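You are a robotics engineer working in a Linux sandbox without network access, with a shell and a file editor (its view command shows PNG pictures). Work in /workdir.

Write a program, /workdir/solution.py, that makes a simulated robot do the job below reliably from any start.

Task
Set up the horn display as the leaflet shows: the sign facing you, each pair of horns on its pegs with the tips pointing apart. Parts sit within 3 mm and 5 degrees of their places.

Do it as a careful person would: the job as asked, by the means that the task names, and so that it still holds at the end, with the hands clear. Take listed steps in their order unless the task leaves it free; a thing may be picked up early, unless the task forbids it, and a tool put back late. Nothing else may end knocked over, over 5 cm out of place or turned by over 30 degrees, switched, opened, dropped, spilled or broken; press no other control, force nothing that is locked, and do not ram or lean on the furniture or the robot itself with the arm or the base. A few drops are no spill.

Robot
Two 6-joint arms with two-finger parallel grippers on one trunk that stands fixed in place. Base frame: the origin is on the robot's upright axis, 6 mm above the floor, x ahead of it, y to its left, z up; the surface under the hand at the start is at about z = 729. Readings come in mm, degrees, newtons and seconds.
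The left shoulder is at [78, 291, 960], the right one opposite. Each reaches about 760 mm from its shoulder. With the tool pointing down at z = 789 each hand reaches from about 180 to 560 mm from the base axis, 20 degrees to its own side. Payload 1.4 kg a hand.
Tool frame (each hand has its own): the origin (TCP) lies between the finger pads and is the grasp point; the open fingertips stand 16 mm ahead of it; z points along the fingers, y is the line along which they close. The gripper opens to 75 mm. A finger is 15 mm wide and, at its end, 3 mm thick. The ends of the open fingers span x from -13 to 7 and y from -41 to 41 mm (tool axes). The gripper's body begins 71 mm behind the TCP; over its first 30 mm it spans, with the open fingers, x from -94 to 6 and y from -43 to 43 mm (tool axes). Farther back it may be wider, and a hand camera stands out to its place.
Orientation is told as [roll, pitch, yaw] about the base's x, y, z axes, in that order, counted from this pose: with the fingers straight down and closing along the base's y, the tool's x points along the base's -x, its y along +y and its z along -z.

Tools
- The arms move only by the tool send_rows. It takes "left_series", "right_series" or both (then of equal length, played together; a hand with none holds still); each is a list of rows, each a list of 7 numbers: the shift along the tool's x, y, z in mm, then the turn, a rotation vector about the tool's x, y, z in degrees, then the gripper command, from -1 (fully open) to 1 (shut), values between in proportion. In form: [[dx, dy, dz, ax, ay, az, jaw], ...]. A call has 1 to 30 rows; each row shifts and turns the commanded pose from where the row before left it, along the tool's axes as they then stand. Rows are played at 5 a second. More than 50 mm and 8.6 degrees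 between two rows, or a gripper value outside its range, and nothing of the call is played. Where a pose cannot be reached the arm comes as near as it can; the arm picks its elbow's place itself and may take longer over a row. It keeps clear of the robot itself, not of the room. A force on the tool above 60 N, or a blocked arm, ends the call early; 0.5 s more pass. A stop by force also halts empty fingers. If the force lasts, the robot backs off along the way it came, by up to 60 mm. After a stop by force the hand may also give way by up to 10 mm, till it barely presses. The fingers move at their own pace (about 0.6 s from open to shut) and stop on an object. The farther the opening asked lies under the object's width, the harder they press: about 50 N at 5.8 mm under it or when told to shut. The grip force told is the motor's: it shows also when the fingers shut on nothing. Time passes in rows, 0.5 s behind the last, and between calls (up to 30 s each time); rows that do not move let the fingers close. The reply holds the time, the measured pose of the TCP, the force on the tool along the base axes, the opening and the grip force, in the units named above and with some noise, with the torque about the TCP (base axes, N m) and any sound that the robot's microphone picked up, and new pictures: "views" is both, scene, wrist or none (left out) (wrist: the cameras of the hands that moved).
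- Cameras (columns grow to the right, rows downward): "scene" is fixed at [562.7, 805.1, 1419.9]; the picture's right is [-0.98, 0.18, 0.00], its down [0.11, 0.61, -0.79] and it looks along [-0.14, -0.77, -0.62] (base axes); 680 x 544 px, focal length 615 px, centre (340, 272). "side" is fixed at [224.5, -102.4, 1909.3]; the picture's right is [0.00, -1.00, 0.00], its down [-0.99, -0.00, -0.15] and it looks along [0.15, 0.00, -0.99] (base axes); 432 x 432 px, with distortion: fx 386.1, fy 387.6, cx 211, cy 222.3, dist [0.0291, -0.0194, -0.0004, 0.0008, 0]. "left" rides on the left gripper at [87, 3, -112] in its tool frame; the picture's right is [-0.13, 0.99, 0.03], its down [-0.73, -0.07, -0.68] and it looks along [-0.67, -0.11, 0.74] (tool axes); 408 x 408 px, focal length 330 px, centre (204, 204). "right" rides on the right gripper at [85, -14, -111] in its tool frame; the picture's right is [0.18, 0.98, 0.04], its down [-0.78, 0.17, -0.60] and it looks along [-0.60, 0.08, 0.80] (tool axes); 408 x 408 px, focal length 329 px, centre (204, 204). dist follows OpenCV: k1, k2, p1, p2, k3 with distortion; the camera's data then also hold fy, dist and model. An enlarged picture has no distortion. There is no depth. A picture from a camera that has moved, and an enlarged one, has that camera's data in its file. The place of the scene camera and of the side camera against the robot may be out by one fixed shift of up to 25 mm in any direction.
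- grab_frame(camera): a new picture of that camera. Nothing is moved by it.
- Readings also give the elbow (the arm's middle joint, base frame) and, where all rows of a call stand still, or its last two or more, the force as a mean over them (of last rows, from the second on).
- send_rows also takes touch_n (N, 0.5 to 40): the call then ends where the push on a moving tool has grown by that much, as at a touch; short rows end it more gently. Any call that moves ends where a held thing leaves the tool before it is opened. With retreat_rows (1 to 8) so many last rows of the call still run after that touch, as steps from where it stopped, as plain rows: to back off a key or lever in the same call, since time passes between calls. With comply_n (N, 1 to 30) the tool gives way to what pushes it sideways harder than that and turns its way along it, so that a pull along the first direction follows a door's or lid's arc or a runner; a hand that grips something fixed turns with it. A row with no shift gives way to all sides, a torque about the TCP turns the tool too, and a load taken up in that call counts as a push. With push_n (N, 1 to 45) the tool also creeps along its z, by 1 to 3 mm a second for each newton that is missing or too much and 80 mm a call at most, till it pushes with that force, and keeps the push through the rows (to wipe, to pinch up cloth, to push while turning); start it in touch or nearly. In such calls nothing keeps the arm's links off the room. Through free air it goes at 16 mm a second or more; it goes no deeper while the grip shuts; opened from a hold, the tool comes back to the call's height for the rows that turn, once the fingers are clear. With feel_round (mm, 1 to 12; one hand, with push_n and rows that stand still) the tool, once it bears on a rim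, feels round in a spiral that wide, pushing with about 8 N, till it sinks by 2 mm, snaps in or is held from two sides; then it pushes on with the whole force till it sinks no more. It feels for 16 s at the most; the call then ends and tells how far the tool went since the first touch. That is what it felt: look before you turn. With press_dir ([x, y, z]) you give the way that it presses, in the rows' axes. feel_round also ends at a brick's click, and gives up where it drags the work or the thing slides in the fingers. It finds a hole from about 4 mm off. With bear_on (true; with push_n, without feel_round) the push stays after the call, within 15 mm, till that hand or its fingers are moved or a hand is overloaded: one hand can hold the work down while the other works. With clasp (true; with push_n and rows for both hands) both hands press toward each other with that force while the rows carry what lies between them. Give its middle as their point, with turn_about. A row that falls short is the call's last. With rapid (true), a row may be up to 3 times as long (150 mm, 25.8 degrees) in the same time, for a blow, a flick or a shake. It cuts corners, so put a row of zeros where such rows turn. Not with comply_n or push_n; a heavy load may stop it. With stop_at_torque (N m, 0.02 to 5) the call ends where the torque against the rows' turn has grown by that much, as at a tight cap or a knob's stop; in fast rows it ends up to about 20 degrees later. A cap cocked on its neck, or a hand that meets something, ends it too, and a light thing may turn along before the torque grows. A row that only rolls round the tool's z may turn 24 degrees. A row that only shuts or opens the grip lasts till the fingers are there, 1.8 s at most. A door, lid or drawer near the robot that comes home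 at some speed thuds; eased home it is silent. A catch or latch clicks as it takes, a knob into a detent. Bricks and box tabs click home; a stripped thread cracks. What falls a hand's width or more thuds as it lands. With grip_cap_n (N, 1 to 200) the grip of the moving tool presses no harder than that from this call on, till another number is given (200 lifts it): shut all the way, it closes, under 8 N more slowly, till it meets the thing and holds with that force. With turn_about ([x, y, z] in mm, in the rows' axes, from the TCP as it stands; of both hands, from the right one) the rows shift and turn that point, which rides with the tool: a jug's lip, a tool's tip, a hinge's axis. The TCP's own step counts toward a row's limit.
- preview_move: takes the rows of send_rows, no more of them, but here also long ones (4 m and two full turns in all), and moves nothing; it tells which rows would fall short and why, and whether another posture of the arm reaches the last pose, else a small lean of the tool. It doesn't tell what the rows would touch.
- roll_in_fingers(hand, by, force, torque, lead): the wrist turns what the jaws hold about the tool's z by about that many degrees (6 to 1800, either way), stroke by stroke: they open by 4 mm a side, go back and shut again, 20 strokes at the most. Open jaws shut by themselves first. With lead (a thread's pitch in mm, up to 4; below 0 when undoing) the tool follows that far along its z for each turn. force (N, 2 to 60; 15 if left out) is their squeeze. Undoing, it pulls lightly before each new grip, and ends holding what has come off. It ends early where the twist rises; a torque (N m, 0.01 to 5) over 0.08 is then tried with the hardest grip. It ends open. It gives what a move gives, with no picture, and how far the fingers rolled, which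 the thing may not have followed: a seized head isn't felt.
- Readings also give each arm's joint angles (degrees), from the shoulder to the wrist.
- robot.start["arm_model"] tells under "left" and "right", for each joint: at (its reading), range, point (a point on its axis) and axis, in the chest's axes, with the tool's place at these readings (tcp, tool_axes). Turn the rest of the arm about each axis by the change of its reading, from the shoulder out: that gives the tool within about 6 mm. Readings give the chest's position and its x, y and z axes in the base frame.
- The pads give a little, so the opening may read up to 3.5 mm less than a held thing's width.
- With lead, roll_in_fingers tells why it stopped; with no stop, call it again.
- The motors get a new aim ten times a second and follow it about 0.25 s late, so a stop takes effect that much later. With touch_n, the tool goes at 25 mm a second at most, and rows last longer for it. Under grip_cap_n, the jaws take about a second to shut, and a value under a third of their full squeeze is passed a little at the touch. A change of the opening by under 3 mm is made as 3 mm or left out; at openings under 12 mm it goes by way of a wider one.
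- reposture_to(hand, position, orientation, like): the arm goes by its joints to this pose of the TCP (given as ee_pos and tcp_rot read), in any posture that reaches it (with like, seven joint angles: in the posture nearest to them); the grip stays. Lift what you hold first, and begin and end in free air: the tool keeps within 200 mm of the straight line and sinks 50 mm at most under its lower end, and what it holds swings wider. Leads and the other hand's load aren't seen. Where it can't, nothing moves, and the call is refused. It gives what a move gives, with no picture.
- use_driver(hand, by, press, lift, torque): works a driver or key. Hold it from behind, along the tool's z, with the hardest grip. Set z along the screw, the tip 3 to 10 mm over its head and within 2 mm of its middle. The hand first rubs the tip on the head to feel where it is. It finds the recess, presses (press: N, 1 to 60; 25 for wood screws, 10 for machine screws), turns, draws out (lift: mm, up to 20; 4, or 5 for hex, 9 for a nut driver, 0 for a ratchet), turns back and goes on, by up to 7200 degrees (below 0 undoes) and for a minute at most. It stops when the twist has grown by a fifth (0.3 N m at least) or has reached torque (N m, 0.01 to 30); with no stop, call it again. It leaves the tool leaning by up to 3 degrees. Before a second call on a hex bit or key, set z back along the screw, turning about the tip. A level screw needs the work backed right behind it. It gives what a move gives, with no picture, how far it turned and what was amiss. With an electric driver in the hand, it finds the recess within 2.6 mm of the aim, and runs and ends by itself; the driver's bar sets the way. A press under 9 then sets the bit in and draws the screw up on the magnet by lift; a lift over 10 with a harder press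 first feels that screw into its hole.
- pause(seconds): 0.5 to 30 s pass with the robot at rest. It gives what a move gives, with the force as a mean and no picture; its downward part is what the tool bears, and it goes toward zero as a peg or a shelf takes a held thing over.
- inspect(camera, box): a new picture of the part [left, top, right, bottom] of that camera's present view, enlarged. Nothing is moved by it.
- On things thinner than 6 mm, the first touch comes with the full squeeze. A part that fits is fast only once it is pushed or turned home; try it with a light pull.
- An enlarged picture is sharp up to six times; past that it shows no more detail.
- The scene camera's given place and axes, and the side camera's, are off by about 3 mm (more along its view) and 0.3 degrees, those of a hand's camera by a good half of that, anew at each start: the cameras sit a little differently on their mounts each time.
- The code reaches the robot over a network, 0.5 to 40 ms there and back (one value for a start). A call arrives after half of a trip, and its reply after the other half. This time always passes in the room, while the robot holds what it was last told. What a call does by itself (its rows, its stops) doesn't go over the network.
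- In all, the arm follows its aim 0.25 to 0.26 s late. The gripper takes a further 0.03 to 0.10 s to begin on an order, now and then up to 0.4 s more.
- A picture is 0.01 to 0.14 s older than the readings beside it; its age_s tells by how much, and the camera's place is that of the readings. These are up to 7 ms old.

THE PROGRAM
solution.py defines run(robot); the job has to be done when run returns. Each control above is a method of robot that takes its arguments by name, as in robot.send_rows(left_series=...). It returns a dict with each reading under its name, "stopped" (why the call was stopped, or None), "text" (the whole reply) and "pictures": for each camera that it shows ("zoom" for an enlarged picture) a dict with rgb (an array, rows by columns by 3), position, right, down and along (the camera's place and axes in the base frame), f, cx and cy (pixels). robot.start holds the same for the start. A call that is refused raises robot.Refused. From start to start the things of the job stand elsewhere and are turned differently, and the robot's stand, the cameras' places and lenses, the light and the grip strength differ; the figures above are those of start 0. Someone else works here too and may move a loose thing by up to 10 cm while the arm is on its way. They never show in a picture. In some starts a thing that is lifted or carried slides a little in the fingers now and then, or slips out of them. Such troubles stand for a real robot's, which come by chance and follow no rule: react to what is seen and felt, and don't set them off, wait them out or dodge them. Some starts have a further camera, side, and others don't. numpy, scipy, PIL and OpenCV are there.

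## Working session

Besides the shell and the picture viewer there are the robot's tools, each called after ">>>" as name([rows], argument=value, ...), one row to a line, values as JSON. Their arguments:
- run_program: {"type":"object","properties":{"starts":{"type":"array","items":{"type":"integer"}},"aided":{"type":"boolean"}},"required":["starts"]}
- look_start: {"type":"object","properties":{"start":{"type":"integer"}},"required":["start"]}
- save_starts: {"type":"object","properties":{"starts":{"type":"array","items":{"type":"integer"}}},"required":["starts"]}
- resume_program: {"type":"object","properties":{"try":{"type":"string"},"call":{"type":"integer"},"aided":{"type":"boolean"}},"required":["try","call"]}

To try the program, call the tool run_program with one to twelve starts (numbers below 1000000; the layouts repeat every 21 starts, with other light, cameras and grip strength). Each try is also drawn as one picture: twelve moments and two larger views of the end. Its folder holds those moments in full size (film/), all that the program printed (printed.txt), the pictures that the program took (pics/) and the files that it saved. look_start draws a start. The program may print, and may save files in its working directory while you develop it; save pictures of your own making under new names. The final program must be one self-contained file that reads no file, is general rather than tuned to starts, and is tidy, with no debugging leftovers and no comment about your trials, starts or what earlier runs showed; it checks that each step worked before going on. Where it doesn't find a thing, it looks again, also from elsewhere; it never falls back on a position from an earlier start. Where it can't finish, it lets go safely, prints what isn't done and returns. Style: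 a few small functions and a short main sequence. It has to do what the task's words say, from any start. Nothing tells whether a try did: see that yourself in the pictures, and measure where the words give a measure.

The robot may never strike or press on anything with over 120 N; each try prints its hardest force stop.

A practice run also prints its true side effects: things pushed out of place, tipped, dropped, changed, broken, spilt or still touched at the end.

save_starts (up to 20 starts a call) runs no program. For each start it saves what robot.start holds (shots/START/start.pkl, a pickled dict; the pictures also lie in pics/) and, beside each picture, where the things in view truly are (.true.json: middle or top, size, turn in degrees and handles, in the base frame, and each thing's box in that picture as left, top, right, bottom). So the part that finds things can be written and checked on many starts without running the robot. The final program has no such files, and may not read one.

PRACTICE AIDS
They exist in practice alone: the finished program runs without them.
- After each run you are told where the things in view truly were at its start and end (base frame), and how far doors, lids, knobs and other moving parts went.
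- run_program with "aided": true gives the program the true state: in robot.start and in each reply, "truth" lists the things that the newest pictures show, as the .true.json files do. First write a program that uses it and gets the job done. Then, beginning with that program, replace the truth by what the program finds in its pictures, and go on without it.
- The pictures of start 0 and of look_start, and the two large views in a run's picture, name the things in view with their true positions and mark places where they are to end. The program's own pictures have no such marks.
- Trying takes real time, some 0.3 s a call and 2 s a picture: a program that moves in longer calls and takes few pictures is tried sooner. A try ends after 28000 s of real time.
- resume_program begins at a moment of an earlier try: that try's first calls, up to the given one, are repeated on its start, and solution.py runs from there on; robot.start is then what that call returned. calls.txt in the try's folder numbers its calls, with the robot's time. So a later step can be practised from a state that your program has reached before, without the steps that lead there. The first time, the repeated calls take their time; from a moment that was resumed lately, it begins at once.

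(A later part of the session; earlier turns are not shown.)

```bash
cd /workdir && cat src/main.py && cat src/survey.py
```

```text
# ---------------------------------------------------------------- the job
Place = collections.namedtuple("Place", "name kind colour poses")


def places(cell, colours):
    """Where the parts belong on the base, in the leaflet's order."""
    def at(x, y, z, *headings):
        return pose(np.array([x, y, z]) * cell.scale, rot(np.outer(headings, Z)))

    levels = (0, STEP_Z[0] + SHELF_THICK, STEP_Z[1] + SHELF_THICK)
    found = [Place(f"{name} side", "side", "", at(SLOT_X, y, 0, 0)) for name, y in (("left", SLOT_Y), ("right", -SLOT_Y))]
    found += [Place(f"{name} shelf", "shelf", "", at(ROW_X[row], 0, levels[row], 0, 180)) for name, row in (("lower", 1), ("upper", 2))]
    found += [Place("sign", "sign", "", at(SLOT_X + NOTCH_X, 0, NOTCH_Z - SIGN_CUT, 0))]
    for row, peg in itertools.product((2, 1, 0), (0, 3, 1, 2)):
        colour = colours[2 * row + peg // 2]
        found.append(Place(f"{('left', 'right')[peg % 2]} {colour} horn", "horn", colour,
                           at(ROW_X[row], PEG_Y[peg], levels[row], (90, -90)[peg % 2])))
    return found


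def occupant(cell, place):
    return next((thing for thing in cell.mounted if thing.kind == place.kind and sits(thing, cell.base.T @ place.poses)), None)


def recover(cell, thing):
    """After a failed step: free the hands, and find out where the base and the thing are now."""
    for arm in cell.arms:
        cell.mishaps.append(arm.tool.T)
        with contextlib.suppress(Trouble):
            arm.set_jaw(arm.jaw)
        with contextlib.suppress(Trouble):
            if arm.held and arm.opening > 3:
                follow_taper(arm)
                ease(arm, reachable(cell, arm, pose(15 * Z) @ arm.tool.T))
            elif arm.jaw == 0 or clearance(carried(arm.tool.T, np.zeros((1, 4))), [thing]) < 20:
                let_go(cell, arm, SPARE[thing.kind])
    follow_base(cell)
    if thing in cell.things and not thing.parent:
        look_for(cell, thing, 110)


def choose(cell, place):
    """The part for a place, and the next move with it."""
    for look in range(2):
        things = [arm.held for arm in cell.arms if arm.held] or [
            thing for thing in cell.things if (thing.kind, thing.colour) == (place.kind, place.colour) and thing not in cell.mounted]
        goal = cell.base.T @ place.poses
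        things = [thing for thing in things if norm(thing.world[:3, 3] - goal[0, :3, 3]) < 20] or things
        if things:
            return min(((thing, plan(cell, thing, goal)) for thing in things), key=lambda pair: pair[1].cost)
        if not look:
            find_again(cell, place.kind)
    return None, NO_MOVE


def fill(cell, place):
    """Bring a fitting part to its place, move by move, and recover from those that fail."""
    for _ in range(12):
        if occupant(cell, place):
            return
        with contextlib.suppress(Trouble):
            thing, move = choose(cell, place)
            if not thing:
                break
            try:
                if move.arm:
                    carry_out(cell, thing, move)
                else: log('NO MOVE')
            except Trouble as trouble:
                log('TROUBLE', trouble)
                print(f"At the {place.name}: {trouble}.")
                recover(cell, thing)
    put_away(cell)


def put_away(cell):
    """Set down on the bench whatever a hand still holds."""
    for arm in cell.arms * 3:
        if arm.held:
            thing, grips = arm.held, grip_list([inv(arm.held.T)], [arm.opening], [0])
            stances = [poses for poses, _ in stances_of(thing.kind, thing.shape)]
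            stances.append(resting(thing.shape, thing.world[None, :3, :3]))
            move = cheapest(dearer(plan_set_down(cell, thing, arm, grips, arm, grips, poses), 9 * rank)
                            for rank, poses in enumerate(stances))
            with contextlib.suppress(Trouble):
                if move.arm:
                    carry_out(cell, thing, move)


def check_horns(cell, wanted):
    """Measure the mounted horns once more; those that are out of place count as loose again."""
    for side in (1, -1):
        filled = [(occupant(cell, place), place) for place in wanted
                  if place.kind == "horn" and side * place.poses[0, 1, 3] > 0 and occupant(cell, place)]
        for (horn, place), share in zip(filled, audit(cell, [horn for horn, _ in filled]) if filled else []):
            log('CHECK', place.name, share, offset(cell.base.T @ place.poses[0], horn.T))
            if share < 0.35 or not sits(horn, cell.base.T @ place.poses, 3.3):
                cell.mounted.remove(horn)
            else:
                horn.T = cell.base.T @ place.poses[0]


def assemble(cell, wanted):
    """Fill the places in their order, then check the horns and mend what is amiss."""
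    for _ in range(3):
        for place in wanted:
            fill(cell, place)
            if place.kind != "horn" and not occupant(cell, place):
                break
        check_horns(cell, wanted)
        if all(occupant(cell, place) for place in wanted):
            return


def run(robot):
    cell, wanted = Cell(robot), []
    try:
        wanted = places(cell, survey(cell))
        assemble(cell, wanted)
    except (Trouble, robot.Refused) as trouble:
        print(f"Giving up: {trouble}.")
    put_away(cell)
    for arm in cell.arms * 2:
        with contextlib.suppress(Trouble):
            rest(cell, arm)
    missing = [place.name for place in wanted if not occupant(cell, place)] if wanted else ["the whole display"]
    print(f"Not done: {', '.join(missing)}." if missing else "The display is set up.")

# ---------------------------------------------------------------- finding the parts
KIT = {"shelf": 2, "sign": 1, "side": 2, "horn": 12}
HORN_BALANCE = np.array([2.0, 0, 19.0])


def resting(shape, turns, gap=0.0):
    """Poses with these turns in which the shape's middle is over the origin and its lowest point at gap."""
    T = pose(R=turns)
    return pose(-apply(T, [shape.middle])[:, 0] * [1, 1, 0] + np.outer(gap - apply(T, shape.corners)[..., 2].min(1), Z)) @ T


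def lying(horn):
    """How a horn's shape lies, rolled by each eighth of a turn."""
    rolls = [resting(horn, rot(np.outer(range(60, 125), Y)) @ rot(Z * roll)) for roll in range(0, 360, 45)]
    return np.array([poses[apply(poses, [HORN_BALANCE])[:, 0, 2].argmin()] for poses in rolls])


def stances_of(kind, shape):
    """The ways in which a part may stand or lie: for each, its poses and how far it may differ from them."""
    upright, level, tipped = np.eye(3)[None], (2, 2, 2, 0.2, 0.2, 2), (2, 2, 4, 5, 5, 12)
    if kind == "horn":
        return [(spun(np.eye(4), range(0, 360, 15)), (1.5, 1.5, 1.5, 0.2, 0.2, 6)), (spun(lying(shape), range(0, 360, 15)), tipped)]
    return [(spun(resting(shape, upright, 8.0 * (kind == "shelf")), np.linspace(0, 360 if kind == "side" else 180, 60, False)), level)]


def nearest_views(cell, views, thing, most=6):
    """The views that show the thing best."""
    points = carried(thing.world, thing.shape.balls)[::3, :3]
    merits = [view.sees(points, cell.others(thing)).mean() * min(view.f / norm(view.eye - thing.middle), 1.3) for view in views]
    return [views[i] for i in np.argsort(merits)[::-1][:most] if merits[i] > 0.1]


def agreement(views, thing, scene):
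    """The share of the thing's edges that the views show, each allowed to err a little."""
    marks = np.zeros((len(views), 2))
    for mark, view in zip(marks, views):
        seen = Frame(thing.world, thing.shape)
        mark[:] = fit([view], [seen], {seen: loose(1, 0.3)}, [other for other in scene if other is not thing], 4)[0]
    return marks.prod(1).sum() / (marks[:, 1].sum() + 15)


def fit_in_views(cell, views, thing, sigma, scene):
    """Fit the thing to the views that show it best; returns the share of its edges met in them."""
    views = nearest_views(cell, views, thing)
    fit(views, [thing], {thing: sigma}, scene, 12, 1.0)
    return agreement(views, thing, scene)


def upright(thing):
    return thing.world[2, 2] > 0.9


def overlaps(thing, others):
    return clearance(carried(thing.world, thing.shape.balls), others) < -2.5


def candidates(cell, views, kind, tiles, wanted, variants=1):
    """Parts of a kind that the views show apart from the known things, the surest first, with their marks."""
    shape, found, chosen = cell.shape(kind), [], []
    for stances, sigma in stances_of(kind, shape):
        sure = [thing for mark, thing in chosen if mark > 0.55]
        if len(sure) >= wanted:
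            break
        most = 5 * (wanted - len(sure)) + 5
        for T in search(views, shape, stances, cell.grounded(tiles), cell.things + sure, 5, most, variants):
            thing = Frame(T, shape, kind=kind)
            if not overlaps(thing, sure):
                found.append((fit_in_views(cell, views, thing, sigma, cell.things + sure), thing))
                sure += [thing] * int(found[-1][0] > 0.55 and variants == 1)
        chosen = []
        for mark, thing in sorted(found, key=lambda pair: -pair[0]):
            if not overlaps(thing, cell.things + [other for _, other in chosen]):
                chosen.append((mark, thing))
    return chosen


def find_leaflet(cell, views):
    """The leaflet, which leans back behind the base."""
    shape, foot = leaflet_shape(), cell.base.T @ pose((145, 0, -26))
    stances = spun(pose(R=foot[:3, :3] @ rot(-60 * Y)), range(-24, 25, 2))
    guesses = search(views, shape, stances, tiling(foot, (-70, 110), (-200, 200), 5), spread=7, most=3)
    return Frame(best_fit(views, shape, guesses, (4, 4, 2, 1, 1, 1), cell.things)[0], shape, kind="leaflet")


def stand_under(thing, level):
    """Room for the low holders or battens on which a board is delivered."""
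    height, margin = {"shelf": (4, (0, 0)), "sign": (12, (9, -40)), "side": (14, (-22, 8))}[thing.kind]
    x, y = (span(0, size) for size in np.ptp(thing.shape.corners, axis=0)[:2] + 2 * np.array(margin))
    return Frame(thing.T, Shape([box(x, y, level - thing.T[2, 3] + np.array([0, height]))]))


def sweep(cell, earlier=()):
    """Sightings of the whole bench, each half by its own hand."""
    sightings = []
    for arm, side in zip(cell.arms[::-1], (-1, 1)):
        for x, y in ((-140, 120), (50, 170), (90, 310), (-130, 300), (-100, 440), (100, 450)):
            points = apply(cell.base.T, (x, side * y, 1) + box((-60, 0, 60), (-70, 0, 70), [0]))
            for _ in range(2):
                if face(cell, arm, points, 360, [s.view for s in [*earlier, *sightings[-1:]]]):
                    sightings.append(Sighting(cell, arm))
        rest(cell, arm)
    return sightings


def close_views(cell, points, distance, count=2, facing=Z, margin=0.0):
    """Enlarged views of the points from several sides, by the nearer hand."""
    arm, views = cell.nearer_arm(points.mean(0)), []
    rest(cell, cell.other(arm))
    while len(views) < count and face(cell, arm, points, distance, views, facing):
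        views.append(cell.view(arm, np.vstack([points, points.mean(0) + margin * SPHERE])))
    return views


def examine(cell, kind, point, reach):
    """The likeliest part of a kind within reach of a point, and its mark, from a close look."""
    extent = reach + cell.shape(kind).radius
    views = close_views(cell, point + box((-extent, 0, extent), (-extent, 0, extent), [0]), 130 + 1.6 * extent, 3)
    found = candidates(cell, views, kind, tiling(pose(point), (-reach, reach), (-reach, reach), 3), 1, 4) if views else []
    return found[0] if found else (0.0, None)


def find_parts(cell, sightings, kind):
    """Add all parts of a kind to the known things; doubtful ones get a closer look."""
    tiles = tiling(cell.base.T, (-240, 260), (-550, 550), 4) if kind == "horn" else tiling(cell.base.T, (-240, 130), (-400, 400), 6)
    missing = KIT[kind] - sum(thing.kind == kind for thing in cell.things)
    for _ in range(3):
        for mark, thing in candidates(cell, [s.view for s in sightings], kind, tiles, missing)[:missing + 3]:
            if mark < 0.45 or kind == "horn" and (mark < 0.55 or not upright(thing)):
                mark, thing = examine(cell, kind, thing.middle, 20)
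            if mark > 0.43:
                cell.things.append(thing)
                missing -= 1
            if not missing:
                return
        sightings += sweep(cell, sightings)
    print(f"Not found: {missing} of the {kind} parts.")


def find_again(cell, kind):
    """Forget the loose parts of a kind, and search the whole bench for them."""
    cell.things = [thing for thing in cell.things if thing.kind != kind or thing in cell.mounted]
    sightings = sweep(cell)
    find_parts(cell, sightings, kind)
    colour_horns(cell, [s.view for s in sightings])


def look_for(cell, thing, reach):
    """Find a loose thing anew near where it was, or else forget it."""
    cell.things.remove(thing)
    for distance in sorted({reach, 110}):
        mark, found = examine(cell, thing.kind, cell.grounded(thing.middle), distance)
        log('look_for', distance, mark, found and offset(thing.T, found.T))
        if mark > 0.43:
            thing.T = found.T
            cell.things.append(thing)
            return


def follow_base(cell):
    """If the base has been pushed, let all that stands on its mat go along."""
    base = cell.base
    views = [cell.view(source, base.middle + 220 * SPHERE) for source in [*cell.cameras, *cell.arms]]
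    views = nearest_views(cell, views, base)
    T, share = best_fit(views, base.shape, [apparent_base(cell, view) for view in views], (4, 4, 2, 0.3, 0.3, 2), cell.things[1:])
    log('follow_base', share, T is not None and offset(base.T, T), agreement(views, base, cell.things))
    if share > 0.4 and agreement(views, Frame(T, base.shape), cell.things[1:]) > agreement(views, base, cell.things) + 0.15:
        move = pose([*T[:2, 3], base.T[2, 3]], rot(Z * heading(T))) @ inv(base.T)
        for thing in cell.things + cell.unknown:
            if cell.grounded(thing.middle)[2] > cell.mat.world[2, 3] - 1:
                thing.T = move @ thing.T


def turn_lettering(cell, views, sign):
    """Turn the sign's frame so that the face with the lettering looks along its -x."""
    lettered = []
    for side in (-1, 1):
        points = apply(sign.T, box([side * SIGN_THICK], np.linspace(-100, 100, 60), np.linspace(28, 50, 8)) * cell.scale)
        contrasts = []
        for view in views:
            seen = points[view.sees(points, cell.things, sign)]
            if len(seen) > 150 and side * unit(view.eye - sign.middle) @ sign.T[:3, 0] > 0.25:
                dark, light = np.percentile(view.sample(view.project(seen))[:, 0], (30, 93)) + 10
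                contrasts.append(light / dark)
        lettered.append(np.median(contrasts or [1.5]))
    if lettered[1] > lettered[0]:
        sign.T = sign.T @ turn(Z * 180)


COLOURS = {"black": (0.22, 0.22, 0.23), "red": (0.65, 0.2, 0.2), "gold": (0.95, 0.72, 0.25),
           "green": (0.3, 0.55, 0.3), "white": (0.95, 0.95, 0.93), "blue": (0.25, 0.38, 0.75)}


def tint(cell, views, thing, points, grey_points):
    """The colour at the points against that at some neutral points, as logarithms."""
    found = []
    for view in views:
        groups = [group[view.sees(group, cell.others(thing))] for group in (points, grey_points)]
        if min(map(len, groups)) > 2:
            own, grey = (np.log(np.median(view.sample(view.project(group)), 0) + 6.0) for group in groups)
            found.append(own - grey)
    return np.median(found or [np.zeros(3)], 0)


def name_colours(tints, names):
    """Names for the tints, with each of the names used once at most."""
    misses = (np.reshape(tints, (-1, 1, 3)) - np.log([COLOURS[name] for name in names])) @ CONTRAST
    return [names[j] for j in optimize.linear_sum_assignment(norm(misses) ** 2)[1]]


def colour_horns(cell, views):
    """Give the horns that have no colour yet those that are left."""
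    horns, tints, names = [], [], 2 * list(COLOURS)
    for horn in (thing for thing in cell.things if thing.kind == "horn"):
        if horn.colour:
            names.remove(horn.colour)
        else:
            around = cell.grounded(circle(horn.middle, 55, 40)[:, :3]) + Z
            tints.append(tint(cell, nearest_views(cell, views, horn), horn, apply(horn.T, horn.shape.rings[5:20, :3]), around))
            horns.append(horn)
    for horn, colour in zip(horns, name_colours(tints, names)):
        horn.colour = colour


def read_leaflet(cell, views, leaflet):
    """The colours of the six pairs in the leaflet's plan: front row first, left before right."""
    plan = Frame(leaflet.T @ pose(PLAN_AT + Z), plan_shape())
    views = views + close_views(cell, plan.middle + 1.4 * (plan.corners - plan.middle) + 5 * Z, 280, 2, plan.T[:3, 2])
    views = nearest_views(cell, views, plan)
    if fit_in_views(cell, views, plan, loose(3, 1), cell.others(leaflet)) < 0.45:
        raise Trouble("the leaflet's plan could not be read")
    paper = apply(plan.T, box([49], np.linspace(-60, 60, 30), [0]))
    pairs = [box(span(x, 8), [y + d for y in pair for d in (-4, 4)], [0]) * PLAN_SCALE for x in ROW_X for pair in (PEG_Y[:2], PEG_Y[2:])]
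    return name_colours([tint(cell, views, leaflet, apply(plan.T, points), paper) for points in pairs], list(COLOURS))


def note_bare_spots(cell, views):
    """Remember the spots on the bench that some view shows to be plain and bare."""
    spots = cell.grounded(apply(cell.base.T, box(range(-215, 100, 15), range(-480, 481, 15), [0])))
    patches = spots[:, None] + np.vstack([circle(Z, radius, 20)[:, :3] for radius in (8, 16, 24)])
    bare = np.zeros(len(spots), bool)
    for view in views:
        near = np.flatnonzero(~bare & view.sees(spots + Z, cell.things))
        shades = np.log(view.sample(view.project(patches[near])) + 10.0) @ CONTRAST
        bare[near] = (np.ptp(shades, axis=1) < (0.3, 0.12, 0.16)).all(1) if len(near) else False
    level = np.ptp(cell.grounded(patches)[..., 2], axis=1) == 0
    cell.bare_spots = np.unique(np.vstack([cell.bare_spots, spots[bare & level]]), axis=0)


def furnish(cell):
    """Add the mat, the bench and the bounds of the work round the base."""
    bounds = [box((-900, 900), y, (-300, 900)) for y in ((-900, -630), (700, 900))]
    bench = box((-900, 600), (-700, 700), (-300, -(MAT_DEPTH + MAT_THICK) * cell.scale))
    cell.mat = Frame(pose(np.array([-58, 0, -MAT_DEPTH]) * cell.scale), mat_shape().scaled(cell.scale), cell.base)
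    cell.fixtures += [Frame(np.eye(4), Shape(bounds + [bench]), cell.base), cell.mat]


def survey(cell):
    """Calibrate, find every part and read the leaflet; returns the colours of the six pairs."""
    sightings = calibrate(cell)
    furnish(cell)
    sightings += sweep(cell)
    for kind in ("shelf", "sign", "side"):
        find_parts(cell, sightings, kind)
    refine(cell, sightings)
    refine(cell, sightings)
    views = [s.view for s in sightings]
    fit(views, [cell.mat], {cell.mat: (6, 6, 0.3, 0, 0, 0.5)}, cell.things)
    leaflet = find_leaflet(cell, views)
    cell.things.append(leaflet)
    cell.unknown = [Frame(cell.base.T, Shape([box((-260, 600), (-700, 700), (-90, 55))]))]
    find_parts(cell, sightings, "horn")
    cell.unknown = [stand_under(thing, cell.mat.world[2, 3]) for thing in cell.things if thing.kind in ("shelf", "sign", "side")]
    for name in list(cell.cameras):
        calibrate_fixed_camera(cell, name)
    for sign in (thing for thing in cell.things if thing.kind == "sign"):
        turn_lettering(cell, views, sign)
    colour_horns(cell, [s.view for s in sightings])
    note_bare_spots(cell, views)
    for arm in cell.arms:
        arm.rest_toward(cell.base.middle)
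    return read_leaflet(cell, views, leaflet)
```

```bash
cd /workdir && cat src/act.py && cat src/watch.py
```

```text
# ---------------------------------------------------------------- handling the parts
# The rims on which a part may come to rest: their height over its seat, and whether it can be waggled there.
RIMS = {"side": [(TENON_DEPTH, True)], "shelf": [(TAB_HEIGHT, True)], "sign": [(32.2, True), (22.9, False)], "horn": [(11.1, True)]}
PRELOAD, ENTERED = 4.5, 2.4
SQUEEZE = {"side": 35, "shelf": 35, "sign": 50, "horn": 20}


def ease(arm, T, pace=3.0, give=6.0, stride=9.0):
    """Go straight to a pose nearby; tells whether the way was free, and takes the push off if it was not."""
    start, lag = arm.tool.T, arm.lag
    way = T[:3, 3] - start[:3, 3]
    stops = between(start, T, np.linspace(0, 1, int(norm(way) / stride) + 2))
    for here, there in zip(stops, stops[1:]):
        arm.slide(arm.tool.T @ inv(here) @ there, pace)
        push = arm.lag - lag
        log('   ease', there[:3, 3] - start[:3, 3], 'push', push, REC.last[arm.hand + '_ft_force'])
        if -push @ unit(way) > give or norm(push) > give + 5:
            arm.slide(pose(0.8 * push) @ arm.tool.T, 3)
            return False
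    return True


def settle(arm, T, points=np.zeros((1, 3)), within=0.6):
    """Nudge the tool toward a pose, till some points that ride on it stand over their goals."""
    lag = arm.lag
    for nudge in range(20):
        miss = norm((apply(arm.tool.T, points) - apply(T, points)) * [1, 1, 0.4]).max()
        if max(miss, norm(offset(arm.tool.T, T)[3:]) / 1.5) < within + 0.03 * nudge:
            break
        if norm(arm.lag - lag) > 7:
            arm.slide(pose(arm.lag - lag) @ arm.tool.T, 3)
            raise Trouble(f"something is in the way of the {arm.hand} hand")
        arm.slide(between(arm.tool.T, T, 0.7), 3)
    log('  settle', nudge, miss, ft(arm))


def reachable(cell, arm, T):
    """The last pose on the straight way to T for which the arm has reach and room."""
    poses = between(arm.tool.T, T, np.linspace(0, 1, 11))
    postures, room = arm.reach(poses)
    gaps = arm.gaps(postures, arm.balls(postures, arm.opening), cell.fixtures + cell.other(arm).parts()).min(1)
    return poses[np.append(((room > 1) & (gaps > min(gaps[0], 0) - 4))[1:], False).argmin()]


def take(cell, arm, thing, grip):
    """Close the hand on a thing that stands, lies or is held by the other hand."""
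    sigma = loose(1, 0.7) if thing.kind != "horn" else np.r_[1, 1, 0.5, 0.1, 0.1, 1.5] if upright(thing) else loose(1.5, 4)
    opened = grip.pose @ grip.aside
    arm.set_jaw(grip.width + SPARE[thing.kind], grip_cap_n=SQUEEZE[thing.kind])
    travel(cell, arm, arm.reach(thing.world @ opened @ pose(-STAND_OFF * Z))[0])
    for back in (22, 0):
        gauge(cell, arm, thing, sigma)
        if not ease(arm, thing.world @ opened @ pose(-back * Z), 6, stride=15):
            raise Trouble(f"something is in the way to the {thing.kind}")
    settle(arm, thing.world @ opened, within=0.9)
    arm.send(np.tile(offset(opened, grip.pose) / 3, (3, 1)), grip.width + 1)
    arm.set_jaw(0)
    log('grip', arm.opening, grip.width, offset(thing.world @ grip.pose, arm.tool.T), ft(arm))
    if not grip.width - 4 < arm.opening < grip.width + 5:
        raise Trouble(f"the fingers missed the {thing.kind}")
    thing.attach(arm.tool)
    thing.T = pose(-(thing.T @ grip.pose)[1, 3] * Y) @ thing.T
    arm.held, arm.held_width = thing, arm.opening


def pick(cell, arm, thing, grip):
    rest(cell, cell.other(arm))
    take(cell, arm, thing, grip)
    if not ease(arm, reachable(cell, arm, pose(HOVER[thing.kind][2] * Z) @ arm.tool.T), 4, stride=14):
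        let_go(cell, arm, SPARE[thing.kind])
        raise Trouble(f"the {thing.kind} is stuck")
    gauge(cell, arm, thing, SLIP)


def carry(cell, arm, T):
    """Take the held thing to a pose, and see shortly before it whether the thing has slid in the fingers."""
    thing, seat = arm.held, arm.held.T
    rest(cell, cell.other(arm))
    travel(cell, arm, arm.reach(T @ inv(seat))[0], 4)
    rest(cell, cell.other(arm))
    gauge(cell, arm, thing, SLIP)
    if abs(offset(inv(seat), inv(thing.T))).max() > 5:
        raise Trouble(f"the {thing.kind} has slid in the fingers")
    travel(cell, arm, arm.reach(T @ inv(thing.T))[0])


def let_go(cell, arm, spare):
    """Open the hand by so many mm if it is shut, and draw it back as far as the arm's joints allow."""
    thing, arm.held = arm.held, None
    if thing and thing.parent is arm.tool:
        thing.attach(None)
    if arm.jaw == 0:
        arm.set_jaw(arm.opening + spare)
    arm.slide(reachable(cell, arm, arm.tool.T @ pose(-STAND_OFF * Z)), 8)
    arm.locate(arm.modelled)


def misses(cell, thing, target):
    """How far the thing's two joints are from their seats."""
    return joints(cell, thing.kind, thing.world) - joints(cell, thing.kind, target)


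def plunge(cell, arm, height):
    """Lower the held thing onto a rim that lies so far below it, and press lightly."""
    drops, drift = np.linspace(0, height + PRELOAD, 11)[1:], arm.drift(joints(cell, arm.held.kind, arm.held.world).mean(0))
    arm.trace(pose(-np.outer(drops, Z) - np.outer(np.maximum(drops - height, 0), 0.6 * drift)) @ arm.tool.T)


def rub(cell, arm, left, hanging, push, waggle):
    """Draw the joints that are hanging on their rim slowly across their seats."""
    ends, t = joints(cell, arm.held.kind, arm.held.world), np.linspace(0, 1, 31)[1:, None]
    middle, spread, miss = ends.mean(0), ends[1] - ends[0], left[hanging].mean(0) * [1, 1, 0]
    way = -unit(miss) if waggle else -cell.base.T[:3, 0]
    shift, swivel = 2 * way - miss, 0 * Z
    if norm(spread) > 100:
        sweeps = (2 * way - left) * hanging[:, None] * [1, 1, 0]
        shift, swivel = sweeps.mean(0), np.degrees(np.cross(spread, sweeps[1] - sweeps[0])) * Z / (spread @ spread)
    shifts = t * (shift + push - PRELOAD * (arm.drift(middle) + Z))
    shifts += 2.2 * waggle * np.minimum(8 * t * (1 - t), 1) * np.sin(10 * np.pi * t) * np.cross(Z, way)
    arm.trace(pose(middle + shifts, rot(t * swivel)) @ pose(-middle) @ arm.tool.T)


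def insert(cell, arm, target, rim, waggle):
    """Lower the held thing past a rim of its joints, measuring anew each time it stays on it."""
    thing = arm.held
    for attempt in range(7):
        ease(arm, pose((rim + 3) * Z) @ target @ inv(thing.T))
        gauge(cell, arm, thing, SLIP / 2, target)
        lead = -0.7 * arm.drift(thing.world[:3, 3]) if waggle else cell.base.T[:3, 0]
        lead = lead + np.r_[cell.random.normal(0, 0.7, 2), 0] * (attempt > 1) * waggle
        settle(arm, pose((rim + 2) * Z + lead) @ target @ inv(thing.T), joints(cell, thing.kind, thing.T))
        lag = arm.lag
        plunge(cell, arm, misses(cell, thing, target)[:, 2].mean() - rim)
        for _ in range(3):
            left = misses(cell, thing, target)
            log('   rub?', left.ravel(), 'push', arm.lag - lag, REC.last[arm.hand + '_ft_force'])
            if left[:, 2].max() > rim - ENTERED:
                rub(cell, arm, left, left[:, 2] > max(rim - ENTERED, left[:, 2].max() - 1.5), arm.lag - lag, waggle)
            else: break
        gauge(cell, arm, thing, SLIP / 2, target)
        left, push = misses(cell, thing, target), arm.lag - lag
        log('  PLUNGED', attempt, left.ravel(), 'rim', rim, 'push', push, 'drift', arm.drift(thing.world[:3, 3])[:2], ft(arm))
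        if left[:, 2].max() < rim - ENTERED and norm(left[:, :2]).max() < 3:
            return arm.slide(pose(push * [1, 1, 0]) @ arm.tool.T, 3)
        arm.slide(pose(push + (rim + 2 - left[:, 2].min()) * Z) @ arm.tool.T, 3)
    raise Trouble(f"the {thing.kind} did not go into its joints")


def release(cell, arm, place):
    """Let go of a thing in its place, and see how it sits there."""
    thing, tool = arm.held, arm.tool.T
    let_go(cell, arm, SPARE[thing.kind])
    thing.T = place
    share, = audit(cell, [thing])
    log('  AUDIT', share, offset(place, thing.T))
    if share < credible(thing):
        raise Trouble(f"the {thing.kind} is not in its place")
    cell.last_grips = {thing: [grip_list([inv(thing.T) @ tool], [arm.held_width], [-2])]}
    if sits(thing, place):
        thing.T = place
        cell.mounted.append(thing)


def stand_up(cell, arm, place):
    """Loosen the grip on the sign, which leans in the notches' mouths, and right it with the nearer finger."""
    arm.set_jaw(arm.held_width + 4)
    side, opening = -np.sign(arm.tool.T[:3, 1] @ place[:3, 0]), arm.held_width + SPARE["sign"]
    tip = inv(place) @ arm.tool.T @ pose((0, side * arm.opening / 2, 16), rot(12 * side * X))
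    tip[0, 3] = -SIGN_THICK / 2 - 1
    arm.slide(reachable(cell, arm, place @ tip @ pose((0, -side * opening / 2, -16))), 3, jaw=opening)


def mount(cell, arm, place, tilt):
    """Put the held thing in its place, as far home as the arm can follow it."""
    thing, target = arm.held, place @ tilt
    carry(cell, arm, pose(cell.base.T[:3, :3] @ HOVER[thing.kind]) @ target)
    gauge(cell, arm, thing, SLIP, target)
    for rim, waggle in RIMS[thing.kind]:
        insert(cell, arm, target, rim * cell.scale, waggle)
    if thing.kind in LEANS:
        ease(arm, reachable(cell, arm, thing.world @ inv(tilt) @ inv(thing.T)), 2)
    log('  righted', offset(place, thing.world), ft(arm))
    if thing.kind == "sign" and offset(place, thing.world)[4] < -3:
        stand_up(cell, arm, place)
    else:
        ease(arm, reachable(cell, arm, pose(-(misses(cell, thing, place)[:, 2].max() + 1) * Z) @ arm.tool.T), 2, 3, 7)
    release(cell, arm, place)


def turn_on_peg(cell, arm, horn, grip, place):
    angle = wrap(heading(place) - heading(horn.T))
    rest(cell, cell.other(arm))
    take(cell, arm, horn, grip)
    T = horn.world @ turn(angle * Z) @ inv(horn.T)
    arm.slide(T, 3)
    release(cell, arm, place)


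def hand_over(cell, giver, target, grip):
    thing, taker = giver.held, cell.other(giver)
    carry(cell, giver, target)
    take(cell, taker, thing, grip)
    let_go(cell, giver, SPARE[thing.kind])
    gauge(cell, taker, thing, SLIP)


def set_down(cell, arm, spot, tilt):
    """Set the held thing on the bench, and let go when it bears on it."""
    thing, target = arm.held, spot @ tilt
    hover = pose(HOVER[thing.kind][2] * Z) @ target
    if arm.doubts < 2:
        carry(cell, arm, hover)
    else:
        travel(cell, arm, arm.reach(hover @ inv(thing.T))[0])
    ease(arm, pose(5 * Z) @ target @ inv(thing.T), 4)
    ease(arm, pose(-12 * Z) @ arm.tool.T, 2, 2.2, 2)
    log('  down', offset(target, thing.world))
    let_go(cell, arm, 2 * SPARE[thing.kind])
    thing.T = spot


def carry_out(cell, thing, move):
    log('==', move.how, move.cost, move.arm.hand, thing.kind, thing.colour, move.grip.pose[:3, 3], 10 * move.grip.pose[:3, 2], rotvec(move.grip.tilt))
    if move.how == "mount" and thing.kind == "horn" and not thing.parent and sits(thing, move.target, 25):
        return turn_on_peg(cell, move.arm, thing, move.grip, move.target)
    if not move.arm.held:
        pick(cell, move.arm, thing, move.grip)
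    if move.how == "mount":
        mount(cell, move.arm, move.target, move.grip.tilt)
    elif move.how == "hand over":
        hand_over(cell, move.arm, move.target, move.next_grip)
    else:
        set_down(cell, move.arm, move.target, move.grip.tilt)
        look_for(cell, thing, 20)


# ---------------------------------------------------------------- watching a part
# Half the way between a part's two joints, and the room round each that is worth enlarging.
JOINTS = {"side": (33 * X, box((-20, 20), (-20, 20), (-4, 50))), "horn": (0 * X, box((-24, 24), (-24, 24), (-6, 66))),
          "shelf": (SLOT_Y * Y, box((-30, 30), (-30, 30), (-10, 42))), "sign": (SLOT_Y * Y, box((-30, 30), (-30, 30), (-24, 40)))}
SLIP, FAR_SLIP = np.array([1.5, 0.7, 1.5, 1.5, 3, 1.5]), np.array([12, 0.7, 12, 1.5, 14, 1.5])


def joints(cell, kind, T):
    return apply(T, (np.outer((-1, 1), JOINTS[kind][0]) + MOUTH[kind] * Z) * cell.scale)


def shoot(cell, sources, thing, *targets):
    """For each camera, enlarged views of those joints of the thing, and of their targets, that it has before it."""
    spread, around = JOINTS[thing.kind]
    zones = np.hstack([joints(cell, thing.kind, T)[:, None] + around @ T[:3, :3].T for T in (thing.world, *targets)])
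    zones, shots = zones if norm(spread) > 50 else [np.vstack(zones)], []
    for source in sources:
        views = [cell.view(source, zone) for zone in zones if cell.blank_view(source).sees(zone, []).mean() > 0.3]
        shots.append((source, views + ([cell.view(source)] if source is sources[0] and len(views) < len(zones) else [])))
    return [(source, views) for source, views in shots if views]


def credible(thing):
    """The least share of a thing's edges that the pictures show where it truly is."""
    return 0.36 if thing.kind == "horn" else 0.46


def restore(poses):
    for frame, T in poses.items():
        frame.T = T


def measure(cell, shots, thing, sigma, boards=(), supports=()):
    """Fit each shot's camera, then the thing, within sigma if that will do; returns the shares of edges met.

    The boards serve as landmarks, and the supports among them have the last word.
    """
    holder, free, views = thing.parent, {}, [view for _, own in shots for view in own]
    scene = cell.things + [Frame(pose(-2 * Z), cell.mat.shape, cell.mat)]
    seat = Frame(np.eye(4), parent=holder) if holder else Frame(thing.T)
    thing.attach(seat)
    for source, own in shots:
        pivot, holds = Frame(pose(thing.middle)), source in cell.arms and source.held is thing
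        if holds:
            holder.attach(pivot)
        for view in own:
            view.camera.attach(holder if holds else pivot)
        free[pivot] = loose(0.7, 0.1) if source in cell.cameras else loose(1, 0.2)
    start, trials = {frame: frame.T for frame in (*free, seat)}, []
    for wider in [sigma, np.maximum(sigma, loose(4, 3)), loose(8, 10)] + [FAR_SLIP] * 3 * bool(holder):
        restore(start)
        for pivot, (_, own) in zip(free, shots):
            fit(own, boards if trials else [thing, *boards], {pivot: 3 * free[pivot]}, scene, 40)
        fit(views, [thing], {seat: wider}, scene, 80 if trials else 24, bool(trials))
        marks = fit(views, [thing, *boards], {**free, seat: np.minimum(wider / 3, 2)}, scene, 8 if trials else 1)
        merit = marks.prod(1).sum() / (marks[:, 1].sum() + 10) + marks[0].prod() / (marks[0, 1] + 10) - 0.05 * bool(trials)
        trials.append((merit, marks[0, 0], {frame: frame.T for frame in start}))
        _, share, best = max(trials, key=lambda trial: trial[0])
        if share > (credible(thing) + 0.1 if len(trials) > 1 else 1 if boards else 0.62):
            break
    restore(best)
    marks = fit(views, [thing, *supports], {**free, seat: sigma / 3}, scene, 1)
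    log('meas', thing.kind, [round(float(t[0]), 2) for t in trials], marks.round(2).tolist(), 'seat', offset(start[seat], seat.T), 'piv', *[p.T[:3, 3] - start[p][:3, 3] for p in list(free)[:1]]); show(views, [thing, *boards], cell)
    thing.attach(holder)
    return marks.prod(1) / (marks[:, 1] + 10)


def follow_taper(arm):
    """Where the jaws have closed further on a horn, it has slid out of them as far as its taper tells."""
    if arm.held and arm.held.kind == "horn" and arm.opening < arm.held_width - 1.5:
        rings = arm.held.shape.rings
        before, now = (rings[abs(2 * rings[:, 3] - width).argmin(), :3] for width in (arm.held_width, arm.opening))
        arm.held.T, arm.held_width = arm.held.T @ pose(before - now), arm.opening
        log('TAPER', before - now)


def gauge(cell, arm, thing, sigma, target=None):
    """Measure how a thing stands against the hand and, near its target, against the parts already mounted."""
    sources, boards, supports = [arm, cell.other(arm), *cell.cameras], [], []
    if arm.held and arm.opening < 3:
        raise Trouble(f"the {thing.kind} has slipped out of the fingers")
    follow_taper(arm)
    if target is None:
        shots = shoot(cell, sources[:1] if thing.kind == "horn" else sources, thing)
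    else:
        shots = shoot(cell, sources, thing, target)
        boards, supports = landmarks(cell, thing, target)
    shares = measure(cell, shots, thing, sigma, boards, supports)
    for source, views in shots:
        if source is arm or source is cell.other(arm) and source.held:
            source.locate(views[-1].camera.world @ inv(source.mount))
    if target is not None: log('  off', offset(target, thing.world))
    arm.doubts = arm.doubts + 1 if shares[0] < credible(thing) else 0
    if arm.doubts:
        raise Trouble(f"the {thing.kind} is not where it should be")
    if supports and shares[1:].max() < 0.3:
        raise Trouble(f"the place for the {thing.kind} is not where it should be")


def landmarks(cell, thing, target):
    """The boards already mounted, and those of them on which the thing is to rest."""
    boards = [other for other in cell.mounted if other is not thing and other.kind != "horn"]
    return boards, [board for board in boards if clearance(carried(target, thing.shape.balls), [board]) < 1]


def audit(cell, things):
    """Measure things that should sit in their places; returns the shares of their edges met."""
    shots, sigma = [], loose(0.6, 0.5)
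    if things[0].kind == "horn":
        points = np.vstack([apply(thing.T, thing.shape.rings[8:, :3]) for thing in things])
        behind = unit(Z - 0.6 * np.mean([thing.T[:3, 0] for thing in things], 0))
        shots = [(None, [view]) for view in close_views(cell, points, 170 + 15 * len(things), 2 + len(things) // 3, behind, 80)]
        sigma = np.r_[0.6, 0.6, 0.3, 0.03, 0.03, 6]
    shares = []
    for thing in things:
        sources = list(cell.cameras) + ([] if len(shots) > 1 else cell.arms)
        shares.append(measure(cell, shots + shoot(cell, sources, thing), thing, sigma, *landmarks(cell, thing, thing.T))[0])
    return shares


def sits(thing, poses, degrees=2.5):
    """Whether the thing is in one of the poses, turned about its upright by so many degrees at most."""
    errors = offset(poses, thing.world)
    return bool(((norm(errors[..., :3]) < 2.2) & (norm(errors[..., 3:] / (3.5, 3.5, degrees)) < 1)).any())
```

```bash
cd /workdir && cat src/cell.py && cat exp11.py && cat lg.sh && cat dev.py | head -120
```

```text
# ---------------------------------------------------------------- the workplace
class Cell:
    """The robot and all that is known about its surroundings."""

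    def __init__(self, robot):
        self.robot, self.random = robot, np.random.default_rng(1)
        self.arms = [Arm(robot, hand) for hand in SHOULDER]
        self.cameras = {name: camera_pose(picture) for name, picture in robot.start["pictures"].items()
                        if name not in SHOULDER}
        stand = Shape([box((-300, 171), (-445, 445), (770, 870)), box((-300, 122), (-400, 400), (0, 912)),
                       box((-160, 45), (-70, 70), (0, 2000))])
        self.fixtures = [Frame(np.eye(4), stand)]
        self.unknown = [Frame(np.eye(4), Shape([box((0, 1200), (-1200, 1200), (0, 925)),
                                                box((640, 1200), (-1200, 1200), (0, 1010))]))]
        self.things, self.mounted, self.base, self.mat, self.scale = [], [], None, None, 1.0
        self.bare_spots, self.mishaps, self.last_grips = np.zeros((0, 3)), [], {}

    def other(self, arm):
        return self.arms[arm is self.arms[0]]

    def nearer_arm(self, point):
        return min(self.arms, key=lambda arm: norm(point - SHOULDER[arm.hand]))

    def shape(self, kind):
        return kit_shape(kind, round(self.scale, 4))

    def grounded(self, points):
        """The points let down onto the bench, the mat, the base or a mounted shelf."""
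        spots = points.reshape(-1, 3) * [1, 1, 0] + (self.mat.world[2, 3] - MAT_THICK * self.scale) * Z
        for top in [self.mat] + [thing for thing in self.mounted if thing.kind in ("base", "shelf")]:
            spots[top.shape.distance(apply(inv(top.world), spots) * [1, 1, 0] - Z) < 0, 2] = top.world[2, 3]
        return spots.reshape(points.shape)

    def others(self, thing):
        return [other for other in self.things if other is not thing]

    def obstacles(self, thing=None):
        return self.others(thing) + self.fixtures + self.unknown

    def blank_view(self, source):
        """What an arm's camera, or a fixed one of this name, would now have before it."""
        fixed = source in self.cameras
        camera = Frame(self.cameras[source]) if fixed else Frame(source.mount, parent=source.tool)
        return View(self.robot.start["pictures"][source if fixed else source.hand], camera,
                    [part for arm in self.arms for part in arm.parts() if arm is not source or part.shape is not CAMERA_BODY])

    def view(self, source, points=None):
        """A new picture, enlarged round the points if there are any."""
        fixed, window = source in self.cameras, self.blank_view(source).window(points)
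        picture = self.robot.inspect(camera=source if fixed else source.hand, box=window)["pictures"]["zoom"]
        if not fixed:
            source.sense(camera_pose(picture) @ inv(source.told_mount))
        blank = self.blank_view(source)
        return View(picture, blank.camera, blank.screens)


class Router:
    """Finds a way between two postures that keeps the arm and its load clear of everything."""

    LEVERS = np.array([9, 9, 7, 5, 4, 4])

    def __init__(self, cell, arm, goal):
        self.arm, self.random, self.ends = arm, cell.random, np.array([arm.posture, goal])
        self.obstacles = cell.obstacles(arm.held) + cell.other(arm).parts()
        self.end_balls = arm.balls(self.ends, arm.opening, arm.held)
        self.end_gaps = arm.gaps(self.ends, self.end_balls, self.obstacles)
        if self.end_gaps[1].min() < -6:
            raise Trouble("there is no room for the arm")

    def leg(self, a, b):
        """Closely spaced postures from a to b, their gaps, and how many in a row are wide enough."""
        postures = np.linspace(a, b, int(norm((b - a) * self.LEVERS) / 14) + 3)
        balls = self.arm.balls(postures, self.arm.opening, self.arm.held)
        gaps = self.arm.gaps(postures, balls, self.obstacles)
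        floor = np.minimum(self.end_gaps - 1, 1)[:, None]
        needed = np.minimum((floor + 0.08 * norm(balls - self.end_balls[:, None])).min(0), 18)
        return postures, gaps.min(1), np.append((gaps >= needed).all(1), False).argmin()

    def is_free(self, a, b):
        postures, _, free = self.leg(a, b)
        return free == len(postures)

    def branch(self, path):
        """The path with one more free leg, mostly upward and toward the shoulder."""
        T = true_frames(self.arm.hand, path[-1], self.arm.flaws)[-1] @ self.arm.bias
        ways = [Z, Z, -T[:3, 2], unit(SHOULDER[self.arm.hand] - T[:3, 3])]
        shift = unit(self.random.random(4) ** 2 @ ways + self.random.normal(0, 0.15, 3)) * self.random.uniform(30, 200)
        q, room = self.arm.reach(pose(shift) @ T)
        if room < 2 or self.random.random() < 0.25:
            q = path[-1] + self.random.random(6) * (self.arm.rest - path[-1]) + self.random.normal(0, 10, 6)
        postures, _, free = self.leg(path[-1], np.clip(q, LOW + 2, HIGH - 2))
        return path + [postures[free - 1]] if free > 2 else path

    def find(self):
        trees = [[[end]] for end in self.ends]
        for attempt in range(600):
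            tree, facing = trees[attempt % 2], trees[1 - attempt % 2]
            if attempt:
                tree.append(self.branch(tree[int(len(tree) * self.random.random() ** 2)]))
            nearest = min(facing, key=lambda path: norm((path[-1] - tree[-1][-1]) * self.LEVERS))
            for path in (nearest, facing[-1]):
                if self.is_free(tree[-1][-1], path[-1]):
                    return self.shortened((tree[-1] + path[::-1])[::-1 if attempt % 2 else 1])
        raise Trouble("no free way was found for the arm")

    def shortened(self, stops):
        legs, at = [], 0
        while at < len(stops) - 1:
            to = next(i for i in range(len(stops) - 1, at, -1) if i == at + 1 or self.is_free(stops[at], stops[i]))
            legs.append(self.leg(stops[at], stops[to])[:2])
            at = to
        return map(np.concatenate, zip(*legs))


def travel(cell, arm, goal, short=0):
    """Take the arm to a posture, or so many steps short of it, slowly where it is near things."""
    if abs(goal - arm.posture).max() > 0.7:
        postures, gaps = Router(cell, arm, goal).find()
        paces, end = np.clip(1.6 * ndimage.minimum_filter1d(gaps, 5), 14, 46), len(postures) - short
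        if end > 1:
            arm.follow(postures[:end], paces[:end])


def rest(cell, arm):
    """Take the arm to its resting posture, swung outward if the other arm or its load is in the way."""
    other, swings = cell.other(arm), np.sign(SHOULDER[arm.hand][1]) * np.arange(0, 91, 15)
    postures = arm.rest + np.outer(swings, np.eye(6)[0])
    gaps = clearance(arm.balls(postures, arm.opening, arm.held), other.parts() + [other.held] * bool(other.held))
    travel(cell, arm, postures[np.argmax(gaps > 8)])
    if not arm.held and arm.jaw < FULL_OPEN:
        arm.set_jaw(FULL_OPEN)


def face(cell, arm, points, distance, earlier=(), facing=Z):
    """Turn the arm's camera on the points, otherwise than in earlier views; tells whether it could."""
    centre, count, random = points.mean(0), 4000, cell.random
    R = rot(random.uniform(-70, 70, (count, 3)) * [1, 1, 0]) @ rot(np.outer(random.uniform(0, 360, count), Z)) @ DOWN
    stretch = 1 + 0.8 * random.random(count) ** 2
    aims = apply(arm.mount, np.outer(distance * stretch, unit([0, -0.2, 1])))
    T = pose(centre, R) @ pose(-aims)
    postures, room = arm.reach(T)
    cameras = T @ arm.mount
    sights, novelty = unit(cameras[:, :3, 3] - centre), np.full(count, 2.0)
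    for view in earlier:
        novelty = np.minimum(novelty, np.minimum(2 * norm(sights - unit(view.eye - centre)), 1)
                             + np.minimum(norm(cameras[:, :3, 0] - view.camera.world[:3, 0]), 1))
    merit = 0.5 * novelty + np.minimum(sights @ facing, 0.8) - 0.6 * stretch - norm(postures - arm.posture) / 900
    order = np.flatnonzero(room > 6)[np.argsort(-merit[room > 6])][:400]
    obstacles = cell.obstacles(arm.held) + cell.other(arm).parts()
    if len(order):
        balls = arm.balls(postures[order], arm.opening, arm.held)
        order = order[arm.gaps(postures[order], balls, obstacles).min(1) > 22][:30]
    view = cell.blank_view(arm)
    for i in order:
        tool = Frame(T[i], arm.tool.shape)
        view.camera.parent, view.screens = tool, [tool] + obstacles[-5:]
        merit[i] += view.sees(points, cell.things).mean()
    if len(order):
        travel(cell, arm, postures[order[merit[order].argmax()]])
    return len(order) > 0
_survey,_fill,_Cell=survey,fill,Cell
DEV={}
def Cell(robot):
    global cell
    if robot.start.get('time_s',1)>0.5:
        globals()['Cell']=_Cell;cell,d=load_state(robot,open('/workdir/resume.txt').read().split()[0]);DEV['colours']=d['colours'];REC.n=d['n'] if type(REC).__name__!='Replay' else 0
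    else: cell=_Cell(robot)
    return cell
def survey(cell):
    if 'colours' not in DEV: DEV['colours']=_survey(cell)
    return DEV['colours']
def fill(cell,P):
    if occupant(cell,P): return
    cell.robot.pause(seconds=0.5);dump_state(cell,'state%d.pkl'%REC.n,colours=DEV['colours']);log('#####',P.name,REC.last['time_s'])
    DEV['k']=DEV.get('k',0)+1
    if DEV['k']>COUNT or _os.path.exists('/workdir/STOP') and type(REC).__name__!='Replay': raise Trouble('dev stop')
    _fill(cell,P)
def main(robot):
    _run(robot)
    if 'colours' in DEV and robot.truth: judge(robot,DEV['colours'])
COUNT=19
# lg.sh RUN FROM TO [exclude-regex]
awk -v a=$2 -v b=$3 '{n=substr($1,2)+0} n>=a&&n<=b' runs/$1/log.txt | grep -v -E "${4:-NOTHING}" | sed -E 's/\.0\b//g; s/\. /  /g; s/\.\]/]/g; s/, /,/g; s/\[ +/[/g; s/ +/ /g; s/\b0\././g' | cut -c1-150
import os
os.environ['OPENBLAS_NUM_THREADS']='1'
import pickle,json,glob,time,sys
for _f in 'head geom kin shapes vision hand arm cell calib survey plan watch act main'.split():
    if os.path.exists(f'/workdir/src/{_f}.py'): exec(compile(open(f'/workdir/src/{_f}.py').read(),f'/workdir/src/{_f}.py','exec'))
exec(open('/workdir/explib.py').read())
from mont import mont
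from truth import truth,start
cv2.setNumThreads(1)
def load(n): return pickle.load(open(glob.glob(f'/workdir/runs/{n}/log.pkl')[0],'rb'))
def bgr(p): return np.ascontiguousarray(p['rgb'][...,::-1])
def draw(v,things,scene=(),k=1,g=1):
    im=cv2.resize((255*(v.rgb[...,::-1]/255)**g).astype('u1'),None,fx=k,fy=k,interpolation=cv2.INTER_CUBIC)
    for t in things:
        W=t.world;P=apply(W,t.shape.outline(apply(inv(W),v.eye))[:,:3]);P=P[v.sees(P,scene if t in scene else [t,*scene],t)]
        for u in (v.project(P)+.5)*k-.5: cv2.circle(im,tuple(np.round(u*16).astype(int)),16,(255,255,0),-1,cv2.LINE_AA,4)
    return im
class End(BaseException): pass
def calls(run):
    f=open(f'/workdir/runs/{run}/rec.pkl','rb');yield pickle.load(f)
    while True:
        try: yield pickle.load(f)
        except Exception: return
class Replay:
    replay=True
    class Refused(Exception): pass
    def __init__(s,run,upto=1e9): s.it=calls(run);s.start=s.last=next(s.it);s.n=0;s.upto=upto;s.truth=s.start.get('truth')
    def __getattr__(s,name):
        if name[0]=='_': raise AttributeError(name)
        def call(**k):
            c=next(s.it,None)
            if c is None or s.n>=s.upto: raise End()
            if c[0]!=name: print('DIVERGED',s.n,name,c[0]);raise End()
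            r=c[2]
            if isinstance(r,str): raise s.Refused(r)
            s.n+=1
            for p in r['pictures'].values(): p['rgb']=cv2.imdecode(p['rgb'],1)
            if 'time_s' in r: s.last=r
            if r.get('truth'): s.truth=r['truth']
            return r
        return call
def replay(run,upto=1e9,patch='',quiet=False):
    """runs that try's own solution.py on its record; returns its globals"""
    G={};exec(compile(open(f'/workdir/runs/{run}/solution.py').read(),f'/workdir/runs/{run}/solution.py','exec'),G);G['_lf']=open(os.devnull,'w') if quiet else sys.stdout;G['draw']=draw;G['End']=End;G['dump_state']=lambda *a,**k:0;exec(patch,G)
    try: G['run'](Replay(run,upto))
    except End: pass
    except G['Trouble'] as e: print('Trouble',e)
    return G
class Fake:
    """kinematic stand-in for the robot"""
    class Refused(Exception): pass
    def __init__(s,i): s.start=start(i);s.r=dict(s.start);s.T={h:rd(s.r,h) for h in SHOULDER};s.rows=0
    def send_rows(s,**k):
        for h in SHOULDER:
            for row in k.get(h+'_series',[]):
                assert norm(np.array(row[:3]))<=50 and norm(np.array(row[3:6]))<=8.6,row
                s.T[h]=s.T[h]@step(np.array(row[:6]));s.r[h+'_grip_width']=(1-row[6])*37.5;s.rows+=1
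            q=solve_arm(h,s.T[h])[0];g=1 if h=='left' else -1
            s.r[h+'_ee_pos']=s.T[h][:3,3];s.r[h+'_tcp_rot']=Rotation.from_matrix(s.T[h][:3,:3]@DOWN).as_euler('xyz',degrees=True);s.r[h+'_joint angles']=[-g*q[0],q[1],0,q[2]+90,q[3]+90,g*q[4]+90,g*q[5]]
        s.rows+=3;return s.r
    def inspect(s,camera,box): return {'pictures':{'zoom':s.start['pictures'][camera]}}
def true_base(T):
    sg=[t for t in T if 'sign' in t['name']][0];s=sg['size'][0]/288;R=rot(Z*(sg['yaw']-90));return pose(sg['centre']-Z*36*s+R@[120*s,0,19.5*s],R),s
def true_things(T):
    s=[t for t in T if 'sign' in t['name']][0]['size'][0]/288;out=[]
    for t in T:
        k=[k for k in ('side','shelf','sign','horn') if k in t['name']][0];R=rot(Z*(t['yaw']+90))
        f=Frame(pose(t['centre']-R@{'side':Z*65,'shelf':Z*0.9,'sign':Z*36,'horn':np.array([3.9,0,32.6])}[k]*s,R),kit_shape(k,s),kind=k);f.tilt=t['tilt'];f.colour=t['name'].split()[0];out.append(f)
    return out
def compare(things,T):
    tr=true_things(T);A=np.array([t.middle for t in tr]);B=np.array([t.middle for t in things]);M=np.eye(4)
    for lim in (40,10,5):
        D=norm(apply(M,A)[:,None]-B);j=D.argmin(1);ok=D.min(1)<lim;a,b=A[ok],B[j[ok]];R=Rotation.align_vectors(b-b.mean(0),a-a.mean(0))[0].as_matrix();M=pose(b.mean(0)-R@a.mean(0),R)
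    D=norm(apply(M,A)[:,None]-B);return D.min(1),[things[j] for j in D.argmin(1)],tr,M
```

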